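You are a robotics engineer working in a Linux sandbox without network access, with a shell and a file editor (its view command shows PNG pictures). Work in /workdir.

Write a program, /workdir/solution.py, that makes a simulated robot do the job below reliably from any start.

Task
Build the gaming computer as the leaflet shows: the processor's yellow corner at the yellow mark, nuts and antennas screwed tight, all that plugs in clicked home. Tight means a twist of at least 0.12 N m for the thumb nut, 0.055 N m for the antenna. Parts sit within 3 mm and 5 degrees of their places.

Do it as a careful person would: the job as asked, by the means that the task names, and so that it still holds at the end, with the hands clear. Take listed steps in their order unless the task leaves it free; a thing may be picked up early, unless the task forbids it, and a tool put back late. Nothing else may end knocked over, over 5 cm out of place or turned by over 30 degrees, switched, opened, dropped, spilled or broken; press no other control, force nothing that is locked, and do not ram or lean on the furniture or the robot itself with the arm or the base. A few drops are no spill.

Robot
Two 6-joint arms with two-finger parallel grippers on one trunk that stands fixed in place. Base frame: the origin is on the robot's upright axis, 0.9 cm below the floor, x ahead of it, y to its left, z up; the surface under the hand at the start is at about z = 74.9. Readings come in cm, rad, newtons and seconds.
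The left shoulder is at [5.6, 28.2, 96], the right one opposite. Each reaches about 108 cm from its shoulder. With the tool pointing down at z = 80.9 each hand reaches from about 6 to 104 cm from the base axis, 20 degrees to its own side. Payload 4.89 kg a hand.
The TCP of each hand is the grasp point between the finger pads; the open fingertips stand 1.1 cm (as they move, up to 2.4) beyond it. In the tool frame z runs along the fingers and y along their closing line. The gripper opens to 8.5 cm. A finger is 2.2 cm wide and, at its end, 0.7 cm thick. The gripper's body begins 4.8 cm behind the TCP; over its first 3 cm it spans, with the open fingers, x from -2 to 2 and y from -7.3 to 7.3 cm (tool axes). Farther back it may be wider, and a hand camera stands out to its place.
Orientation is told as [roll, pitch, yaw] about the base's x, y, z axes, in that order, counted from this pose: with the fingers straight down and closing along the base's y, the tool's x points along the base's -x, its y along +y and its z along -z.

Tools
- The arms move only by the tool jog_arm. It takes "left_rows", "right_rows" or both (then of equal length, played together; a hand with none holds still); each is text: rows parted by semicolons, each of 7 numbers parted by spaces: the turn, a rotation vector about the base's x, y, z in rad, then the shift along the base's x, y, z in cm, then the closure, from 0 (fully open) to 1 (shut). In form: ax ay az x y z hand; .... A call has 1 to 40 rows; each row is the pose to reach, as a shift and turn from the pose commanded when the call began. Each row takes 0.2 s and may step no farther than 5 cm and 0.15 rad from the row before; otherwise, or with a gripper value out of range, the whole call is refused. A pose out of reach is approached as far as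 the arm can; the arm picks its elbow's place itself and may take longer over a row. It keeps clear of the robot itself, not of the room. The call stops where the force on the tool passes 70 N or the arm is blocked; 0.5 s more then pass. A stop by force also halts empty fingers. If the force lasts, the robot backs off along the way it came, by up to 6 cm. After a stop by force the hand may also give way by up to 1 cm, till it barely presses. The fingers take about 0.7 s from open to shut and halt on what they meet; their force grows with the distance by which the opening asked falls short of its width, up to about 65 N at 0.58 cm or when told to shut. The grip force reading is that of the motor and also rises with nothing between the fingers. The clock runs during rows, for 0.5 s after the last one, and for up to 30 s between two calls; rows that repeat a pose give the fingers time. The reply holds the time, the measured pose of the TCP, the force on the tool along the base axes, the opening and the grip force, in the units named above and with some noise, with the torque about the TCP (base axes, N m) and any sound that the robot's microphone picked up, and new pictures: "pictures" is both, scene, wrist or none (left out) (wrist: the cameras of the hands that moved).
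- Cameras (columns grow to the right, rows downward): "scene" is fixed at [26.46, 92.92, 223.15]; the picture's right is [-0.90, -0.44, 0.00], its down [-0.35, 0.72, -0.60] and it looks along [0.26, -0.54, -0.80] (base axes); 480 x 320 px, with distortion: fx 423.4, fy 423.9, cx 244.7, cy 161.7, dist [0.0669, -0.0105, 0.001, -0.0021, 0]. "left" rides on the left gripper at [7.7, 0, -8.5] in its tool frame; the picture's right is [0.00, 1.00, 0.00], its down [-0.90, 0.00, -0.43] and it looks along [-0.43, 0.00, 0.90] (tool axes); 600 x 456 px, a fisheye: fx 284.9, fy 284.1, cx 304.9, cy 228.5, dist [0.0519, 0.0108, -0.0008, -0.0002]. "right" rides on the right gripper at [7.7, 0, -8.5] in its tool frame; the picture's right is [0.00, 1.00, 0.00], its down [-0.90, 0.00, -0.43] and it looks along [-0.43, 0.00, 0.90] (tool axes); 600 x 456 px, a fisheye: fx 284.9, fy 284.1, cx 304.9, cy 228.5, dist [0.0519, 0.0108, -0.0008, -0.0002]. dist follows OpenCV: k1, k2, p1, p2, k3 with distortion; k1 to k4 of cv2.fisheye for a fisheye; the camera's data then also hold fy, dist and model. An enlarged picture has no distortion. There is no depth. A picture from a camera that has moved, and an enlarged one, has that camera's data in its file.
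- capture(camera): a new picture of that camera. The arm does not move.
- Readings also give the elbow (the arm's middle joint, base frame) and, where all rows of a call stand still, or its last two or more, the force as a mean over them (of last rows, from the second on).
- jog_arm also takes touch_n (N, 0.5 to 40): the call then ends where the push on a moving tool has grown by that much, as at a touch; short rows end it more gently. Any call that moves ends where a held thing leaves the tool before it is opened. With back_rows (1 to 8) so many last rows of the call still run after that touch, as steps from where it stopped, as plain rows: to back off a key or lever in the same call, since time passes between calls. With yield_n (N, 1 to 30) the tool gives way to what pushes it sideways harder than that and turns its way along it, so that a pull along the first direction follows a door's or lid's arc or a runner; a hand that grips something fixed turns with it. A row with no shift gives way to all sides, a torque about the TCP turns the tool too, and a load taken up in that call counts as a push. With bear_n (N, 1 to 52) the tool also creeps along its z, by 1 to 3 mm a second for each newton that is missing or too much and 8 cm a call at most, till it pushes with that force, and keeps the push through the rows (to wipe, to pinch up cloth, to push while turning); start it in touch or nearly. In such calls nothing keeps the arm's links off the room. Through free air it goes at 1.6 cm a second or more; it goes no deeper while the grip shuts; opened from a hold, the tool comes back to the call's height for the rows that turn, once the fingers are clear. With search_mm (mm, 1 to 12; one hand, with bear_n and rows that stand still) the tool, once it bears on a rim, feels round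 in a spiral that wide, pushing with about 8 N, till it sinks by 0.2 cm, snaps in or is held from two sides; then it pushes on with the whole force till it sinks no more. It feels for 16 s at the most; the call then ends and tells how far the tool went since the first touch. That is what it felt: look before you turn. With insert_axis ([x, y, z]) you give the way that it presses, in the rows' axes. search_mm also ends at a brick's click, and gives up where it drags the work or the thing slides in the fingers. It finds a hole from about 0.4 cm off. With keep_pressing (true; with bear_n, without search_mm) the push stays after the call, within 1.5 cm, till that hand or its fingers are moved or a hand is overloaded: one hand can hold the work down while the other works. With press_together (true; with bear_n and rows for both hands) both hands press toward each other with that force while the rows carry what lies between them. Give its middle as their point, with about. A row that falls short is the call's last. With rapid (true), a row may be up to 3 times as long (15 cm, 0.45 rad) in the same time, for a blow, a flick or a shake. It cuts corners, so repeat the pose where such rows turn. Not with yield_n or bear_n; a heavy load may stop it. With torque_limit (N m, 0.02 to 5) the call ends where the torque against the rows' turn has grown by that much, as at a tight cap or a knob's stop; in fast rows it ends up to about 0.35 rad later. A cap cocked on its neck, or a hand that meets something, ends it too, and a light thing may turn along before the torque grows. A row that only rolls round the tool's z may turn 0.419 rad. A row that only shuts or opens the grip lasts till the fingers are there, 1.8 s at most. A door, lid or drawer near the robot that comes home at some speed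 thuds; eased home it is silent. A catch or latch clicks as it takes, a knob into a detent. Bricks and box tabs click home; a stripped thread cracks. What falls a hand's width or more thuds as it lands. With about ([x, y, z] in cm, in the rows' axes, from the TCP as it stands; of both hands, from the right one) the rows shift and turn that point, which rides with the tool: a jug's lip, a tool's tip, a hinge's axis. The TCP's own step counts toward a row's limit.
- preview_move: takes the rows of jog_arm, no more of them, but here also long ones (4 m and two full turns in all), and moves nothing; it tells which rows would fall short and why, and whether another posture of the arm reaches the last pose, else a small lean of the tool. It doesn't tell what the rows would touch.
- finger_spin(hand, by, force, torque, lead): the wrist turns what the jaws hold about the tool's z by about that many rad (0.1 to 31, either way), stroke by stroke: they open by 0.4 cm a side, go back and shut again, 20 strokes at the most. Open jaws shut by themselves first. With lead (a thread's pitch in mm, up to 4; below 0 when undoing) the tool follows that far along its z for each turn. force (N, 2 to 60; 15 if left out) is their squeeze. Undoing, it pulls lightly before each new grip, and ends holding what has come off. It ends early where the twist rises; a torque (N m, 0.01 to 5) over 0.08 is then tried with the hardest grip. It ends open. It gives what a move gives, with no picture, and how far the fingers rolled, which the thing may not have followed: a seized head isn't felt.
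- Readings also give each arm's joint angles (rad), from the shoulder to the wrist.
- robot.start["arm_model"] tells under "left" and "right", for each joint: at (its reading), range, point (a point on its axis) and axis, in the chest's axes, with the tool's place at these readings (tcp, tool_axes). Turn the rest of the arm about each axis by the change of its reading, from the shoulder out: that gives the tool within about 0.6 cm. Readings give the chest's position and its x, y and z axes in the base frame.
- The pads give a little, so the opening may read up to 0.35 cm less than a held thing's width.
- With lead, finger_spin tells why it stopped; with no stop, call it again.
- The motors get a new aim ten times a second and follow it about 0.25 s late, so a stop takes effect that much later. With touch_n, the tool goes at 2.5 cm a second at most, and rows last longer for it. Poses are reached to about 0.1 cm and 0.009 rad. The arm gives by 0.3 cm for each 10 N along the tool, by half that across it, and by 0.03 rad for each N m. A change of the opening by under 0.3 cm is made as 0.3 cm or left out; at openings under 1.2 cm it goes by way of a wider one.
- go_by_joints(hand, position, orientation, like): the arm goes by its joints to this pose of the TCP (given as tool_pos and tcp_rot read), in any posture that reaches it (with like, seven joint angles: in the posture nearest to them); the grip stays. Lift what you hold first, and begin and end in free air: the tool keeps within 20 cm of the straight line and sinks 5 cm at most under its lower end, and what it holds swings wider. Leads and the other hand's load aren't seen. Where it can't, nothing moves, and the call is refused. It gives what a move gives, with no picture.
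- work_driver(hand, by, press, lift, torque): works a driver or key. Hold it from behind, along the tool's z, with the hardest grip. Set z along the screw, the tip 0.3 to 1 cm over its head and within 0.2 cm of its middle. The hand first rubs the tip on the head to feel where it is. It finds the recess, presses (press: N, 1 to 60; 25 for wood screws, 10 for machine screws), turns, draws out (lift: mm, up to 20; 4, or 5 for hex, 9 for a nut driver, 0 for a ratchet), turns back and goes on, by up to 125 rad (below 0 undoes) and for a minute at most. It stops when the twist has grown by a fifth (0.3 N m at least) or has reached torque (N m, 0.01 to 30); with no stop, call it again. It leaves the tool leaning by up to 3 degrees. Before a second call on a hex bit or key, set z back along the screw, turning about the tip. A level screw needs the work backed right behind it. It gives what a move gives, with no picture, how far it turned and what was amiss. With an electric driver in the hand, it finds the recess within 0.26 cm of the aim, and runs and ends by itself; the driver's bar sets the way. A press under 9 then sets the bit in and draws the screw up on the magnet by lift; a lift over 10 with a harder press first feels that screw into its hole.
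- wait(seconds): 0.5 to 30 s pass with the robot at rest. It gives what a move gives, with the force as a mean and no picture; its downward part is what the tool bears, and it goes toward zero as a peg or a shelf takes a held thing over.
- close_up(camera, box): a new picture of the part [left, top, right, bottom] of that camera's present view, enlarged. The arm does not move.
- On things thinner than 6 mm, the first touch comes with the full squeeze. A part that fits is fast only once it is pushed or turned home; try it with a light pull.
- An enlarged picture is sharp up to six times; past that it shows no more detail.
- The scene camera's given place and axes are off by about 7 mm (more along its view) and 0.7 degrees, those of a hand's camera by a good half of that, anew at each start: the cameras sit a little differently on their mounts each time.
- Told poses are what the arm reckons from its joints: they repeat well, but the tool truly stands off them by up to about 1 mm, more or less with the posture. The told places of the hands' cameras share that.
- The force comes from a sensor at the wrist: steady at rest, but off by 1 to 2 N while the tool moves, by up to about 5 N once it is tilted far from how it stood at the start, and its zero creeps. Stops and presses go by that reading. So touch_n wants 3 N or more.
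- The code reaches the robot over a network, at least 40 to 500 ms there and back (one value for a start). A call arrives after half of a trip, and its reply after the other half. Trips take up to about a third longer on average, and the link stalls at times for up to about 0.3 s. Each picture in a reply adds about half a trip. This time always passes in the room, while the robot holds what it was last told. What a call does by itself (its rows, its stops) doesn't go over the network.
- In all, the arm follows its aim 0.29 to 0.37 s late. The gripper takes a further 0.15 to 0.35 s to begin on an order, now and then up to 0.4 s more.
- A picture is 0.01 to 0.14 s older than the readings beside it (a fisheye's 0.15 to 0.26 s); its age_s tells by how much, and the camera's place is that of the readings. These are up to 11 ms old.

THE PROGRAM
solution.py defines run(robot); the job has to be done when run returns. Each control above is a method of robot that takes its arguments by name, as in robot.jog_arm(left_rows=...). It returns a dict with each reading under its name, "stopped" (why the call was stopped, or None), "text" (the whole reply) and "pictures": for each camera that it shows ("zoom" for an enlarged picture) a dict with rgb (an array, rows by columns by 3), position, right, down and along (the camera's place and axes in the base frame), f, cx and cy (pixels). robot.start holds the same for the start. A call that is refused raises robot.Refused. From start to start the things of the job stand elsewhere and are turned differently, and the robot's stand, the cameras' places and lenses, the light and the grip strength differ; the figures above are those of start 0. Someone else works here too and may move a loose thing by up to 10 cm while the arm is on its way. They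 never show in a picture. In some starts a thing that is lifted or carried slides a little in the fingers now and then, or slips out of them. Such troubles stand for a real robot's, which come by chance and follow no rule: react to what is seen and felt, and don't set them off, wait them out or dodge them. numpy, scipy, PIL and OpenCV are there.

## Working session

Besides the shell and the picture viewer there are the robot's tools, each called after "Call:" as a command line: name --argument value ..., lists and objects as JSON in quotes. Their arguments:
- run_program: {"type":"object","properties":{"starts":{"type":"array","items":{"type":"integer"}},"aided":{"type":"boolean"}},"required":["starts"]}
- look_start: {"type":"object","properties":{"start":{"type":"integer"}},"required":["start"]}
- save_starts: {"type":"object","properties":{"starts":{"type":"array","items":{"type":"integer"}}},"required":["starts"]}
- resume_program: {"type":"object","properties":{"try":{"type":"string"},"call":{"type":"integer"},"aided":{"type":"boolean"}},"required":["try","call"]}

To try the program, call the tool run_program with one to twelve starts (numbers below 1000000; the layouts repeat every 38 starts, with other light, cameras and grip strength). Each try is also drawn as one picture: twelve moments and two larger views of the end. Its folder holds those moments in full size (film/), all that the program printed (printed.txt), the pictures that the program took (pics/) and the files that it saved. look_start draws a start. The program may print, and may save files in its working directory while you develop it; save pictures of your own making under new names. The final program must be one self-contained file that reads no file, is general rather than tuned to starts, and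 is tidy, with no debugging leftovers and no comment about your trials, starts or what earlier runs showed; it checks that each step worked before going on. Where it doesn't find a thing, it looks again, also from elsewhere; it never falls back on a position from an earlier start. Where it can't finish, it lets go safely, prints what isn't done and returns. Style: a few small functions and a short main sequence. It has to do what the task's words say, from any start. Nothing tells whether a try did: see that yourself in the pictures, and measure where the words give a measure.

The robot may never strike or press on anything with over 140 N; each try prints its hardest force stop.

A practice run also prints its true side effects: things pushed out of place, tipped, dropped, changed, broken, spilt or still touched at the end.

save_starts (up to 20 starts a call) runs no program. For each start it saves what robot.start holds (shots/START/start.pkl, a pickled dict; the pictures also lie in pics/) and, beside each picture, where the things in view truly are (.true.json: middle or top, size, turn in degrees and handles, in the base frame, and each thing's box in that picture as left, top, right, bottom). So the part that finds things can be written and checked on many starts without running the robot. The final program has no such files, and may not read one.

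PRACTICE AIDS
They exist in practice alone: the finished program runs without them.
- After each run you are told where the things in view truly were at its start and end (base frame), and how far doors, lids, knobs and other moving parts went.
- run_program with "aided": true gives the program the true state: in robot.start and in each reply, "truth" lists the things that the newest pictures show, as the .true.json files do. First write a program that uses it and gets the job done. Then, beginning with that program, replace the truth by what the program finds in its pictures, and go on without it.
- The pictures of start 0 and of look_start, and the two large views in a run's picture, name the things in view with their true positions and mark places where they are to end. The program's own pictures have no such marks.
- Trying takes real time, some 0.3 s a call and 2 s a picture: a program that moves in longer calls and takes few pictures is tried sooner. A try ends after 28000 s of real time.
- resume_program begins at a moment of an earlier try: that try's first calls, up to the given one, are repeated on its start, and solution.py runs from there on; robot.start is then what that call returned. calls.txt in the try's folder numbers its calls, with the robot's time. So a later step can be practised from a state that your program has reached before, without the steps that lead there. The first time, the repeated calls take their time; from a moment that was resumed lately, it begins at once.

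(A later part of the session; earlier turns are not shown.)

View /workdir/runs/019_start24/film.png

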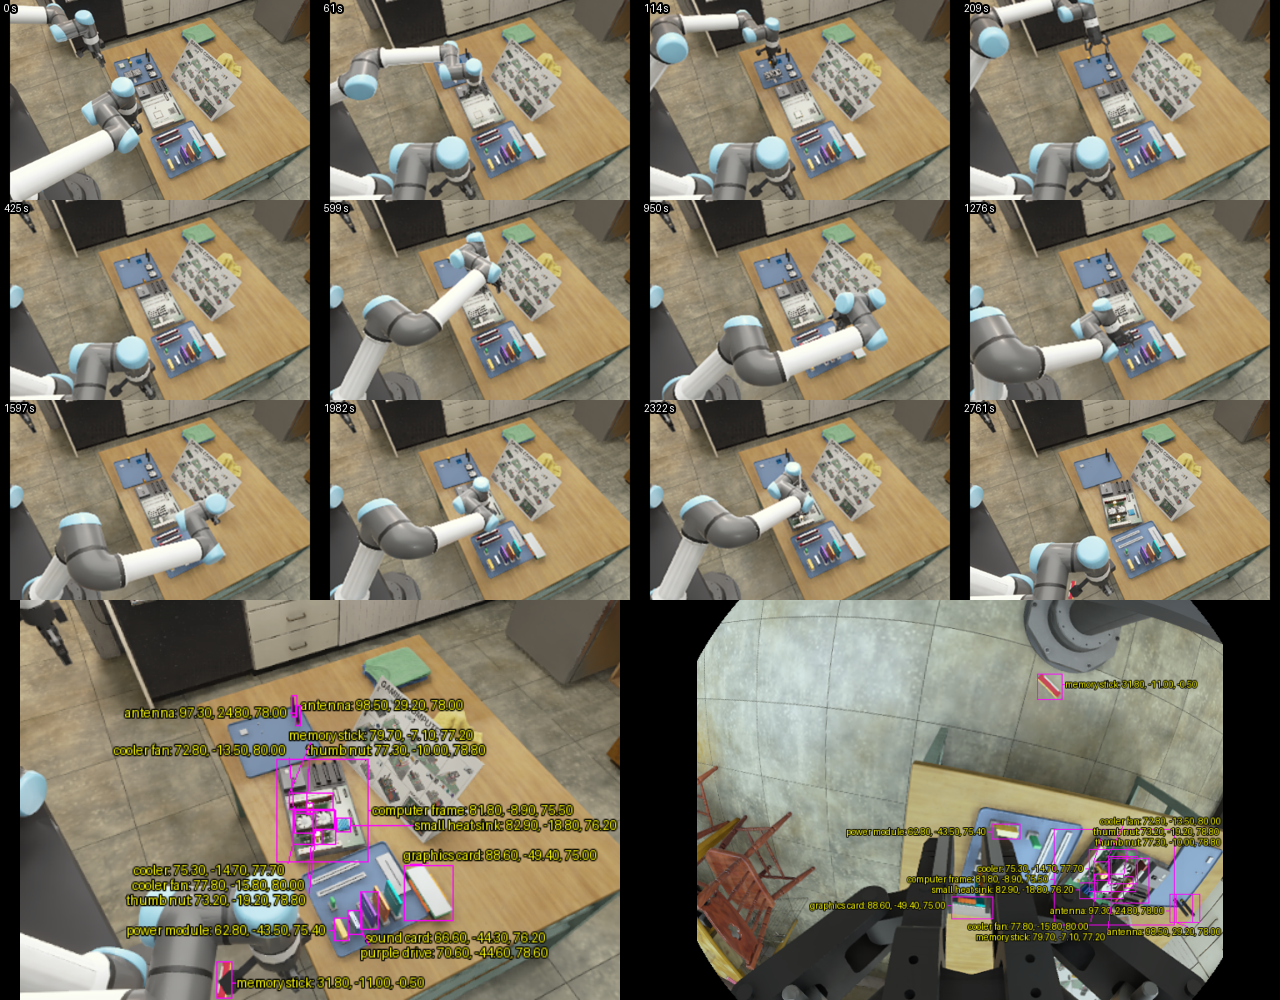

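```bash
cd /workdir && wc -l src/*.py && cat src/a_geom.py src/b_shapes.py src/c_arm.py src/d_world.py
```

```text
  136 src/a_geom.py
  232 src/b_shapes.py
  149 src/c_arm.py
   30 src/d_world.py
   96 src/e_plan.py
  225 src/f_vision.py
  115 src/g_bench.py
  130 src/h_survey.py
  161 src/h_track.py
  190 src/i_moves.py
  239 src/j_skills.py
   56 src/k_main.py
 1759 total
"""Builds the gaming computer of the leaflet with two arms and their hand cameras.

Every thing is a model of boxes and rods. The hand cameras fit these models to their pictures, a planner picks
an arm and a grip that is free of collisions at both ends, and each part is checked once it is in its seat.
Lengths are in cm, angles in rad; poses are 4 x 4 matrices in the base frame.
"""
import functools
import itertools
from dataclasses import dataclass, replace

import cv2
import numpy as np
from scipy.optimize import least_squares
from scipy.spatial import ConvexHull
from scipy.spatial.transform import Rotation

X, Y, Z = np.eye(3)
NOTHING = np.zeros((0, 4, 3))
RANDOM = np.random.default_rng(0)


class Trouble(Exception):
    """A step did not work. cost: how much of the patience for a part that uses up."""

    def __init__(self, reason, cost=4):
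        super().__init__(reason)
        self.cost = cost


# ---------------------------------------------------------------------------------------------------- geometry

def pose(shift=(0, 0, 0), turn=(0, 0, 0)):
    """Poses from shifts and rotation vectors."""
    shift, turn = np.broadcast_arrays(np.asarray(shift, float), np.asarray(turn, float))
    T = np.tile(np.eye(4), shift.shape[:-1] + (1, 1))
    T[..., :3, :3] = Rotation.from_rotvec(turn.reshape(-1, 3).copy()).as_matrix().reshape(shift.shape + (3,))
    T[..., :3, 3] = shift
    return T


def from_axes(x, y, z, origin=(0, 0, 0)):
    u, _, v = np.linalg.svd(np.c_[x, y, z])
    T = np.eye(4)
    T[:3, :3], T[:3, 3] = u @ v, origin
    return T


def yawed(angles):
    return pose(turn=np.multiply.outer(angles, Z))


def scaling(factor):
    return np.diag([factor, factor, factor, 1.0])


def inv(T):
    return np.linalg.inv(T)


def apply(T, points):
    return np.asarray(points, float) @ T[:3, :3].T + T[:3, 3]


def carry(T, rows):
    """Moves items that consist of a point followed by vectors, by one pose or by many."""
    moved = rows @ np.swapaxes(T[..., None, :3, :3], -1, -2)
    moved[..., 0, :] += T[..., None, :3, 3]
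    return moved


def about(point, change):
    """The motion that shifts by change[:3] and turns by change[3:] about a point."""
    return pose(point + change[..., :3], change[..., 3:6]) @ pose(-point)


def rotvec(T):
    return Rotation.from_matrix(T[..., :3, :3]).as_rotvec()


def norm(v):
    return np.sqrt(dot(v, v))


def dot(a, b):
    return np.einsum("...i,...i", a, b)


def unit(v):
    return v / (norm(v)[..., None] + 1e-12)


def gap(A, B):
    """How far apart two poses are: the distance and the angle."""
    return norm(A[..., :3, 3] - B[..., :3, 3]), norm(rotvec(inv(A) @ B))


def corners(solids):
    signs = np.array([(1, *s) for s in itertools.product((-1, 1), repeat=3)])
    return (signs @ solids).reshape(solids.shape[:-3] + (-1, 3))


def clearance(movers, obstacles, enough=1.5):
    """For each set of boxes in movers, its distance from the obstacle boxes (a box: its middle and half axes)."""
    result = np.full(len(movers), float(enough))
    axes, halves = unit(obstacles[:, 1:]), norm(obstacles[:, 1:])
    for first in range(0, len(movers), 200):
        chunk = movers[first:first + 200]
        local = np.tensordot(chunk[:, :, 0], axes, (2, 2)) - dot(obstacles[:, :1], axes)
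        rough = norm(np.maximum(abs(local) - halves, 0)) - norm(norm(chunk[:, :, 1:]))[..., None]
        i, j, n = np.nonzero(rough < enough)
        spans, apart = np.concatenate([chunk[i, j, 1:], obstacles[n, 1:]], 1), chunk[i, j, :1] - obstacles[n, :1]
        near = separation(unit(spans), spans, apart) < enough
        i, spans, apart = i[near], spans[near], apart[near]
        crossed = np.cross(spans[:, :3, None], spans[:, None, 3:]).reshape(-1, 9, 3) + 1e-6 * X
        np.minimum.at(result, first + i, separation(unit(np.concatenate([spans, crossed], 1)), spans, apart))
    return result


def separation(directions, spans, apart):
    return (abs(dot(directions, apart)) - abs(directions @ np.swapaxes(spans, 1, 2)).sum(2)).max(1)


def hidden(points, eye, solids):
    """Which points lie behind one of the boxes, seen from the eye."""
    if not len(points):
        return np.zeros(0, bool)
    sight, offset = unit(points.mean(0) - eye), solids[:, 0] - eye
    solids = solids[norm(np.cross(offset, sight)) < norm(norm(solids[:, 1:])) + norm(np.ptp(points, axis=0))]
    halves = norm(solids[:, 1:])
    axes = unit(solids[:, 1:]) / np.maximum(halves - 0.02, 0.01)[..., None]
    start = np.tensordot(points, axes, (1, 2)) - dot(solids[:, :1], axes)
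    way = dot(eye - solids[:, :1], axes) - start + 1e-9
    enter, leave = ((-np.sign(way) - start) / way).max(2), ((np.sign(way) - start) / way).min(2)
    return ((enter < leave) & (leave > 0) & (enter < 0.9)).any(1)


# ------------------------------------------------------------------------------------------------------ shapes

COLOURS = {"black": (52, 51, 50), "grey": (115, 114, 114), "white": (222, 222, 220), "board": (80, 160, 110),
           "green": (55, 195, 95), "teal": (15, 115, 90), "tray": (90, 120, 165), "blue": (25, 60, 155),
           "purple": (85, 35, 135), "red": (165, 45, 35), "orange": (205, 105, 35), "yellow": (215, 190, 55),
           "gold": (165, 135, 35)}


@dataclass
class Shape:
    """Edge samples (point, direction, two face normals) with their radii, skin samples (point, normal times area)
    with their colours, boxes that hold the thing and boxes that lie within it."""
    edges: np.ndarray
    radii: np.ndarray
    skin: np.ndarray
    colours: np.ndarray
    solids: np.ndarray
    cores: np.ndarray

    def moved(self, T):
        return Shape(carry(T, self.edges), self.radii, carry(T, self.skin), self.colours, carry(T, self.solids),
                     carry(T, self.cores))


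def joined(*shapes):
    return Shape(*(np.concatenate(arrays) for arrays in zip(*(vars(shape).values() for shape in shapes))))


def box(x0, x1, y0, y1, z0, z1):
    low, high = np.array([x0, y0, z0]), np.array([x1, y1, z1])
    return np.vstack([(low + high) / 2, np.diag(abs(high - low) / 2)])


def spread(start, end, step):
    count = max(1, int(norm(end - start) / step))
    return start + np.outer((np.arange(count) + 0.5) / count, end - start)


def prism(outline, z0, z1, colour, core=1.0, radius=0.0):
    """An upright convex prism; with no height, a mark that is printed on a face."""
    low = np.c_[outline, np.full(len(outline), z0)]
    rise, middle, size = (z1 - z0) * Z, low.mean(0), np.ptp(low, axis=0)
    normals = unit(np.cross(np.roll(low, -1, 0) - low, Z))
    step = np.clip(size[:2].min() / 8, 0.6, 1.5)
    edges, skin = [], []
    for p, q, normal, before in zip(low, np.roll(low, -1, 0), normals, np.roll(normals, 1, 0)):
        lines = [(p + rise, q + rise, Z, normal), (p, q, -Z, normal), (p, p + rise, normal, before)]
        for start, end, a, b in lines if z1 > z0 else [(p, q, Z, Z)]:
            edges += [(point, unit(end - start), a, b) for point in spread(start, end, 0.3)]
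        wall = [point for foot in spread(p, q, step) for point in spread(foot, foot + rise, step)]
        skin += [(point, normal * norm(q - p) * (z1 - z0) / len(wall)) for point in wall if z1 > z0]
    half = size * core / 2
    lid = [point for row in spread(middle - half * X, middle + half * X, step)
           for point in spread(row - half * Y, row + half * Y, step)]
    area = size[0] * size[1] * core / len(lid)
    skin += [(point + rise, Z * area) for point in lid] + [(point, -Z * area) for point in lid if z1 > z0]
    solids, cores = (np.array([np.vstack([middle + rise / 2, np.diag(size * share + rise) / 2])])[:int(z1 > z0)]
                     for share in (1, core))
    skin = np.array(skin)[:len(skin) if colour else 0]
    return Shape(np.array(edges), np.full(len(edges), radius), skin, np.full(len(skin), colour, "U8"), solids, cores)


def block(x, y, width, depth, z0, z1, colour=None, radius=0.0):
    outline = [x, y] + np.array([(-1, -1), (1, -1), (1, 1), (-1, 1)]) * [width / 2, depth / 2]
    return prism(outline, z0, z1, colour, radius=radius)


def rod(x, y, diameter, z0, z1, colour=None):
    angles = np.linspace(0, 2 * np.pi, 12 if diameter < 1 else 24, endpoint=False)
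    return prism([x, y] + diameter / 2 * np.c_[np.cos(angles), np.sin(angles)], z0, z1, colour, core=0.7)


def socket(x, y, width, depth, z0, z1, colour, wall=0.34):
    """A rim with a chamfered mouth, for a plug of the given width and depth."""
    return joined(block(x, y, width + 2 * wall, depth + 2 * wall, z0, z1, colour),
                  block(x, y, width + 0.3, depth + 0.3, z1, z1))


def hull(*sides):
    """A box for the jaws to take that has no edges of its own."""
    return Shape(NOTHING, np.zeros(0), NOTHING[:, :2], np.zeros(0, "U8"), box(*sides)[None], NOTHING)


def corner_mark(x, y, z):
    return prism(np.array([(x, y), (x + 0.7, y), (x, y + 0.7)]), z, z, "yellow", core=0.4)


def tray(*fittings):
    rims = [block(*side, 0, 1.0) for s in (-1, 1) for side in ((12.35 * s, 0, 0.5, 25), (0, 13.35 * s, 23, 0.5))]
    return joined(block(0, 0, 24.4, 26.4, 0, 0.4, "tray"), *rims, *fittings)


POWER_BUTTON = hull(13.2, 14.9, 6.7, 8.4, 3.5, 4.3)
FRAME = joined(
    block(0, 0, 32.9, 20.9, 0.8, 1.2, "grey"), block(-5.32, 0, 21.85, 19.6, 1.84, 2, "board"),
    block(-15, 3.2, 1.59, 12.46, 2, 3.6, "white"), block(11.6, 6.2, 8.36, 6.95, 1.2, 3.58, "grey"),
    block(11.6, -4.8, 8.39, 10, 1.2, 1.8, "grey"), socket(9.8, 6.2, 1.2, 0.45, 3.58, 4.43, "black"),
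    socket(-7.8, 3.6, 4, 4, 2, 2.53, "white"), socket(-8.5, -5, 3.4, 3.4, 2, 2.27, "grey", 0.21),
    POWER_BUTTON,
    socket(2.2, -5.8, 5, 0.8, 2, 3, "black"), socket(2.6, -8.7, 2.2, 0.16, 2, 2.8, "black"),
    socket(-8.3, -8.2, 8.4, 0.16, 2, 2.8, "black"), corner_mark(-10.7, 0.7, 2.01),
    *(socket(11.6, y, 7, 0.7, 1.8, 3.61, "black") for y in (-8.2, -4.8, -1.4)),
    *(block(x, 2.6, 0.84, 14, 2, 2.55, "white") for x in (0.8, 3.6)),
    *(rod(x, 3.6, *size, "white") for x in (-12.8, -2.8) for size in ((0.79, 2, 3.02), (0.42, 3.02, 4.55))),
    *(rod(-15, y, 0.43, 3.6, 4.6, "gold") for y in (-2, 8.5)))
LEFT_TRAY = tray(block(-7, -8.8, 2.4, 2.4, 0.4, 1.2, "grey"))
RIGHT_TRAY = tray(
    block(6.5, -10, 6.36, 2.11, 0.4, 1.51, "grey"), block(6.5, -6.2, 3.55, 1.49, 0.4, 1.32, "grey"),
    block(-0.5, -9.5, 2.54, 1.8, 0.4, 1.35, "grey"), block(-2, 10.4, 12.6, 4.3, 0.4, 1.33, "grey"),
    *(block(x, -4, 1.49, 14.6, 0.4, 1.1, "grey") for x in (-9.2, -5.2)),
    *(block(6, y, 8.35, 2.04, 0.4, 2.33, "grey") for y in (-2.2, 1.4, 5)))
STANDING = from_axes(X, Z, -Y)


@dataclass
class Kind:
    """A sort of part, upright with the origin under its middle.

    grips: which of its boxes the jaws take to mount it, along which axis, how deep from its top, and at what cost.
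    mouth: how high over home it meets its seat. rests: how high it may stay once it has gone in by a light push.
    turns: in how many ways it fits. torque: the twist that counts as tight.
    mistaken: the axis of a half turn after which it looks much the same but doesn't fit."""
    shape: Shape
    grips: tuple
    mouth: float
    rests: float
    turns: int = 1
    clicks: bool = True
    torque: float = 0
    mistaken: tuple = (0, 0, 0)


PROCESSOR_MARK = corner_mark(-1.95, -1.95, 0.18)
PROCESSOR = Kind(
    joined(block(0, 0, 3.6, 2.92, 0.17, 0.5, "white", 0.06), block(0, 0, 4, 4, 0, 0.17, "board"), PROCESSOR_MARK),
    ((0, 1, 0.3, 0),), 0.3, 0.25, clicks=False)
COOLER = Kind(
    joined(block(0, 0, 5.5, 10.96, 0.6, 3.2, "grey"), block(0, 0, 4, 4, 0, 0.6, "orange"),
           block(0, 0, 11.53, 1.55, 0.3, 0.6, "white"), *(rod(x, 0, 0.6, 0.6, 0.6) for x in (-5, 5)),
           *(block(0, y, 4, 0.125, 3.2, 3.2) for y in 0.3305 * (np.arange(1, 33) - 16.5)),
           *(block(x, 0, 0.22, 10.96, 3.2, 3.45, "black") for x in (-2.64, 2.64)),
           *(block(0, y, 5.5, d, 3.2, 3.45, "black") for y, d in ((-5.37, 0.22), (0, 0.5), (5.37, 0.22)))),
    ((0, 0, 1.5, 0),), 1.6, 0.3, turns=2, clicks=False)
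NUT = Kind(
    joined(rod(0, 0, 1.84, 3, 4.4, "gold"), rod(0, 0, 1.1, 0, 3, "gold"), rod(0, 0, 0.47, 4.4, 4.4)),
    ((0, 0, 1.2, 0),), 1.2, 0.6, turns=24, clicks=False, torque=0.12)
FAN = Kind(
    joined(block(0, 0, 5, 5, 0, 1.5, "black"), rod(0, 0, 4.7, 1.5, 1.5, "white"), rod(0, 0, 1.7, 1.47, 1.47)),
    ((0, 0, 0.9, 0), (0, 1, 0.9, 0)), 0.3, 0.2, turns=4, mistaken=(1, 0, 0))
HEAT_SINK = Kind(
    joined(hull(-1.7, 1.7, -1.7, 1.7, 0, 1.5), block(0, 0, 3.4, 3.4, 0, 0.23, "blue"),
           *(block(0, 0.41 * n, 3.4, 0.12, 0.23, 1.5, "blue") for n in range(-4, 5))),
    ((0, 0, 1.0, 0), (0, 1, 1.0, 1)), 0.4, 0.3, turns=2)
MEMORY = Kind(
    joined(block(0, 0, 0.66, 13.33, 0.66, 3.62, "red", 0.13), block(0, 0, 0.74, 10.05, 3.12, 3.9, "white", 0.05),
           block(0, -2.81, 0.13, 7.71, 0, 0.66, "yellow"), block(0, 4.01, 0.13, 5.31, 0, 0.66, "yellow")),
    ((0, 0, 1.3, 0),), 0.54, 0.35, mistaken=(0, 0, 1))
SOUND_CARD = Kind(
    joined(block(0, 0, 5.4, 0.16, 0.83, 4.96, "blue"), block(0, 0, 4.6, 1.04, 0.83, 4.55, "white"),
           block(0, 0, 2.2, 0.16, 0, 0.83, "yellow")),
    ((1, 1, 1.6, 0), (0, 0, 2.2, 1)), 0.79, 0.55, turns=2)
POWER_MODULE = Kind(
    joined(block(0, 0, 5.3, 1.4, 1.08, 3.4, "yellow", 0.13), block(0, 0, 5, 0.8, 0, 1.08, "yellow")),
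    ((0, 0, 1.9, 0), (0, 1, 1.9, 0.5)), 0.99, 0.6, turns=2)
GRAPHICS_CARD = Kind(
    joined(hull(-7.5, 7.5, -1.9, 0.42, 0.85, 6.8), hull(-4.2, 4.2, -1.9, 0.42, 0, 6.8),
           block(0, 0, 15, 0.17, 0.85, 6.8, "board"), block(0, -0.99, 14.5, 1.82, 0.9, 6.55, "black", 0.18),
           block(0, 0.25, 14.5, 0.34, 0.9, 6.56, "white"), block(0, -1.02, 10, 1.2, 6.55, 6.69),
           block(-3.69, 0, 1.02, 0.16, 0, 0.85, "yellow"), block(0.66, 0, 7.08, 0.16, 0, 0.85, "yellow"),
           *(rod(x, 3.78, size, 1.9, 1.9, colour).moved(STANDING)
             for x in (-3.6, 3.6) for size, colour in ((5.04, "grey"), (1.63, "orange")))),
    ((0, 1, 2.4, 0),), 0.79, 0.5)
FLASH_KEY = Kind(
    joined(block(0, 0, 1.8, 0.87, 1.08, 4.95, "green", 0.18), block(0, 0, 1.2, 0.45, 0, 1.08, "yellow")),
    ((0, 0, 2.2, 0), (0, 1, 2.2, 0.5)), 0.87, 0.62, turns=2)
ANTENNA = Kind(
    joined(rod(0, 0, 1.27, 1.13, 8.25, "black"), rod(0, 0, 1.3, 0, 1.13, "gold"), hull(-0.3, 0.3, -0.3, 0.3, 8, 8.7)),
    ((0, 0, 2.2, 0),), 1.0, 0.6, turns=24, clicks=False, torque=0.055)


def drive(colour):
    return Kind(block(0, 0, 7, 0.7, 0, 10, colour, 0.1), ((0, 0, 2.6, 0), (0, 1, 2.6, 1)), 1.82, 1.4, turns=2)


# The leaflet's steps in order: name, kind, tray, place in that tray, seat in the frame.
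STEPS = (
    ("processor", PROCESSOR, "left", (-7, -8.8, 1.2), (-7.8, 3.6, 2.3)),
    ("cooler", COOLER, "left", (4.5, -4.5, 0.4), (-7.8, 3.6, 2.8)),
    ("first thumb nut", NUT, "left", (-4.5, -3, 0.4), (-12.8, 3.6, 3.4)),
    ("second thumb nut", NUT, "left", (-9, -3, 0.4), (-2.8, 3.6, 3.4)),
    ("first fan", FAN, "left", (8, 8, 0.4), (-7.8, 6.35, 5.95)),
    ("second fan", FAN, "left", (1.2, 8, 0.4), (-7.8, 0.85, 5.95)),
    ("heat sink", HEAT_SINK, "left", (-6.8, 3.5, 0.4), (-8.5, -5, 2.25)),
    ("first memory stick", MEMORY, "right", (-9.2, -4, 0.45), (0.8, 2.6, 2)),
    ("second memory stick", MEMORY, "right", (-5.2, -4, 0.45), (3.6, 2.6, 2)),
    ("power module", POWER_MODULE, "right", (6.5, -10, 0.45), (2.2, -5.8, 2)),
    ("sound card", SOUND_CARD, "right", (6.5, -6.2, 0.45), (2.6, -8.7, 2)),
    ("graphics card", GRAPHICS_CARD, "right", (-2, 10.4, 0.45), (-8.3, -8.2, 2)),
    ("purple drive", drive("purple"), "right", (6, -2.2, 0.4), (11.6, -1.4, 1.8)),
    ("orange drive", drive("orange"), "right", (6, 1.4, 0.4), (11.6, -8.2, 1.8)),
    ("teal drive", drive("teal"), "right", (6, 5, 0.4), (11.6, -4.8, 1.8)),
    ("flash key", FLASH_KEY, "right", (-0.5, -9.5, 0.45), (9.8, 6.2, 3.6)),
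    ("first antenna", ANTENNA, "left", (-4.5, 10, 0.4), (-15, 8.5, 3.6)),
    ("second antenna", ANTENNA, "left", (-9, 10, 0.4), (-15, -2, 3.6)))


def fingertip(opening):
    """How far the fingertips stand beyond the TCP."""
    return np.sqrt(5.7 ** 2 - (opening / 2 - 0.6) ** 2) - 3.27


def open_pads():
    """The two pads of the open hand as its camera sees them, in tool axes."""
    angles, tip = np.linspace(0, np.pi / 2, 5), fingertip(8.5)
    corner = [0.61, tip - 0.49] + 0.49 * np.c_[np.cos(angles), np.sin(angles)]
    outline = np.vstack([(-1.1, tip - 3.73), (1.1, tip - 3.73), corner, corner[::-1] * [-1, 1]])
    pad = joined(prism(outline, 4.26, 4.41, None, 0.9), prism(outline, 4.41, 4.92, None, 0.9)).moved(STANDING)
    return joined(pad, pad.moved(pose(turn=np.pi * Z)))


def gripper(opening):
    """The boxes of a hand in its tool axes: four for the pads, two for their backs, and then the rest."""
    y, tip = opening / 2, fingertip(opening)
    finger = [(0.7, y, y + 0.75, tip - 3.8, tip), (1.1, y, y + 0.75, tip - 3.8, tip - 0.4),
              (0.75, y + 0.7, y + 1.35, tip - 3.9, tip - 0.65),
              (1.45, y + 0.3, 0.85 * y + 3.8, tip - 5.6, tip - 3.8), (2, y + 0.3, 0.5 * y + 5.3, tip - 7.5, tip - 5.6)]
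    body = [(-2, 2, -3.8, 3.8, -8, -4.9), (-2, 2, -7.3, 7.3, -10.8, tip - 7.5), (-5.5, 3.3, -3.8, 3.8, -11.6, -7.9),
            (6.2, 9.8, -1.6, 1.6, -12, -8.1), (3, 7, -1.6, 1.6, -13.5, -10), (-3.9, 3.9, -3.9, 3.9, -30, -10.3)]
    return np.array([box(-x, x, side * y0, side * y1, z0, z1) for x, y0, y1, z0, z1 in finger for side in (-1, 1)]
                    + [box(*sides) for sides in body])


# -------------------------------------------------------------------------------------------------------- arms

DOWN = np.diag([-1.0, 1, -1, 1])
UPPER_ARM, FOREARM, SIDE_STEP, WRIST, HAND = 42.5, 39.2, 13.4, 10.0, 24.2
STRETCH, WIDEST, SLACK = UPPER_ARM + FOREARM - 0.6, 8.5, 0.7


def camera_pose(picture):
    return from_axes(picture["right"], picture["down"], picture["along"], picture["position"])


def in_reach(postures):
    """These postures, drawn in as far as the arm's length asks."""
    postures = np.array(postures)
    postures[..., 1] = np.clip(postures[..., 1], 22, np.sqrt(STRETCH ** 2 - postures[..., 2] ** 2))
    return postures


class Arm:
    """One arm. Its posture is told by six numbers: the azimuth of the arm's plane, the wrist's radius and height
    in that plane, and the wrist's pitch, swing and roll."""

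    def __init__(self, robot, side):
        self.robot, self.side, self.sign = robot, side, 1 if side == "left" else -1
        self.base = np.array([6, 42 * self.sign, 96.0])
        self.load = self.hold = self.grip = None
        self.clicks = 0
        self.read(robot.start)
        self.aim, self.opening = self.tool, WIDEST
        self.mount, self.lens = inv(self.tool) @ camera_pose(robot.start["pictures"][side]), np.eye(4)

    def read(self, reply):
        turn = Rotation.from_euler("xyz", reply[self.side + "_tcp_rot"]).as_rotvec()
        self.tool = pose(reply[self.side + "_tool_pos"], turn) @ DOWN
        self.width, self.squeeze = reply[self.side + "_gripper_width"], reply[self.side + "_finger_force"]
        self.force, self.torque = np.array([reply[self.side + "_force"], reply[self.side + "_wrist_torque"]])
        self.clicks += "snap" in str(reply.get("heard"))
        if self.load:
            self.load.pose = self.tool @ self.hold
            if not self.holds(self.grip):
                self.load.holder = self.load = None
                self.aim = self.tool
                raise Trouble("it slipped out of the fingers")
        return reply

    def holds(self, grip):
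        return self.squeeze > 5 and max(grip.width - 0.6, 0.3) < self.width < grip.width + 0.4

    def twist(self, point):
        """The torque on the tool about the upright through a point."""
        return (self.torque + np.cross(self.tool[:3, 3] - point, self.force) / 100)[2]

    def posture(self, tool):
        wrist = tool[..., :3, 3] - HAND * tool[..., :3, 2] - self.base
        radius = np.sqrt(np.maximum(dot(wrist[..., :2], wrist[..., :2]) - SIDE_STEP ** 2, 1))
        azimuth = np.arctan2(wrist[..., 1], wrist[..., 0]) + self.sign * np.arctan2(SIDE_STEP, radius)
        local = pose(turn=-azimuth[..., None] * Z) @ tool @ DOWN
        dip, swing, roll = Rotation.from_matrix(local[..., :3, :3]).as_euler("YXZ").T
        return np.stack([azimuth, radius - WRIST * np.cos(dip), wrist[..., 2] + WRIST * np.sin(dip), -dip, swing, roll], -1)

    def wrist_pose(self, posture, pitch):
        azimuth, radius, height = posture.T[:3, ..., None]
        place = radius * X - self.sign * SIDE_STEP * Y + height * Z
        return pose(self.base, azimuth * Z) @ pose(place, -pitch[..., None] * Y)

    def tool_at(self, posture):
        swing, roll = posture.T[4:, ..., None]
        wrist = self.wrist_pose(posture, posture[..., 3])
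        return wrist @ pose(WRIST * X, swing * X) @ pose(-HAND * Z, roll * Z) @ DOWN

    def above(self, tool, height):
        return self.tool_at(in_reach(self.posture(pose(height * Z) @ tool)))

    def spare(self, tool):
        """How much reach is left at these poses; below zero where a joint would be beyond its range."""
        _, radius, height, pitch, swing, roll = self.posture(tool).T
        allowed = (abs(roll) < 2.97) & (abs(swing) < 1.15) & (pitch > -1) & (pitch < 2) & (radius > 20)
        return np.where(allowed, STRETCH - np.hypot(radius, height), -9)

    def solids(self, tools, hand=None):
        """The boxes of hand, wrist and forearm at each of these poses."""
        posture, s = self.posture(tools), self.sign
        span = np.minimum(norm(posture[:, 1:3]), UPPER_ARM + FOREARM)
        bend = np.arccos(np.clip((FOREARM ** 2 + span ** 2 - UPPER_ARM ** 2) / (2 * FOREARM * span), -1, 1))
        slope = np.arctan2(posture[:, 2], posture[:, 1]) - bend
        wrist = np.array([box(-5.8, 7, -4, 4, -4, 4), box(-4, 4, 4 * s, 18.5 * s, -4, 4)])
        forearm = np.array([box(-FOREARM, 0, 8.5 * s, 17 * s, -4.2, 4.2)])
        return np.concatenate([carry(tools, gripper(self.width) if hand is None else hand),
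                               carry(self.wrist_pose(posture, posture[:, 3]), wrist),
                               carry(self.wrist_pose(posture, slope), forearm)], 1)

    @property
    def body(self):
        return self.solids(self.tool[None])[0]

    def jog(self, tools, **options):
        """Plays these poses as rows, in as many calls as it takes or until a call is stopped; returns why, if so."""
        for first in range(0, len(tools), 40):
            chunk = np.array(tools[first:first + 40])
            rows = np.c_[rotvec(chunk @ inv(self.aim)), chunk[:, :3, 3] - self.aim[:3, 3],
                         np.full(len(chunk), 1 - self.opening / WIDEST)]
            text = ";".join(" ".join(f"{number:.5f}" for number in row) for row in rows)
            reply = self.read(self.robot.jog_arm(**{self.side + "_rows": text}, **options))
            distance, angle = gap(self.tool, chunk[-1])
            if reply["stopped"] or distance > 0.8 or angle > 0.06:
                self.aim = self.tool
                return reply["stopped"] or "it fell short"
            self.aim = chunk[-1]
        return None

    def line(self, goal, step=2.0, rest=1, **options):
        """Moves the tool straight to a pose."""
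        distance, angle = gap(self.aim, goal)
        count = int(max(distance / step, angle / 0.1)) + 1
        change = np.r_[goal[:3, 3] - self.aim[:3, 3], rotvec(goal @ inv(self.aim))]
        shares = np.minimum(np.arange(1, count + rest + 1) / count, 1)
        return self.jog(about(self.aim[:3, 3], np.outer(shares, change)) @ self.aim, **options)

    def shift(self, by, **options):
        return self.line(pose(by) @ self.aim, **options)

    def jaws(self, opening):
        self.opening = float(np.clip(opening, 0, WIDEST))
        return self.jog([self.aim] * 2)

    def press(self, force, **options):
        self.jog([self.aim] * 6, bear_n=force, insert_axis=[0, 0, -1], **options)
        self.aim = self.tool

    def ease_off(self):
        """Ends a press, which has led the commanded pose far beyond the true one."""
        self.press(1.5)

    def let_go(self, holder):
        self.load.holder, self.load = holder, None
        self.jaws(self.width + SLACK)

    def path(self, postures):
        """The tool's poses along straight lines between postures, at most one row apart."""
        tools = []
        for start, end in zip(postures, postures[1:]):
            probe = self.tool_at(np.linspace(start, end, 13))
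            distance, angle = gap(probe[:-1], probe[1:])
            count = int(12 * max(distance.max() / 4.4, angle.max() / 0.135)) + 1
            shares = np.r_[np.arange(count) + 0.5, count] / count
            tools += list(self.tool_at(start + np.outer(shares, end - start)))
        return np.array(tools)


# ------------------------------------------------------------------------------------------------------ things


LEAFLET = block(0, 15.3, 42, 29.7, -0.3, 0, "white").moved(pose(turn=np.pi / 3 * X))


class Thing:
    def __init__(self, name, shape, scale, place):
        self.name, self.shape, self.scale, self.pose = name, shape.moved(scaling(scale)), scale, place
        self.size = np.ptp(corners(self.shape.solids), axis=0)
        self.middle = corners(self.shape.solids).min(0) + self.size / 2
        self.lost = False

    @property
    def centre(self):
        return apply(self.pose, self.middle)

    @property
    def solids(self):
        return carry(self.pose, self.shape.solids)


class Part(Thing):
    def __init__(self, name, kind, holder, nest, seat):
        super().__init__(name, kind.shape, holder.scale, holder.pose @ pose(np.multiply(nest, holder.scale)))
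        self.kind, self.holder, self.seat = kind, holder, pose(np.multiply(seat, holder.scale))
        self.turns = yawed(np.arange(kind.turns) * 2 * np.pi / kind.turns)
        self.lost, self.strayed, self.fast = kind is GRAPHICS_CARD, False, False
```

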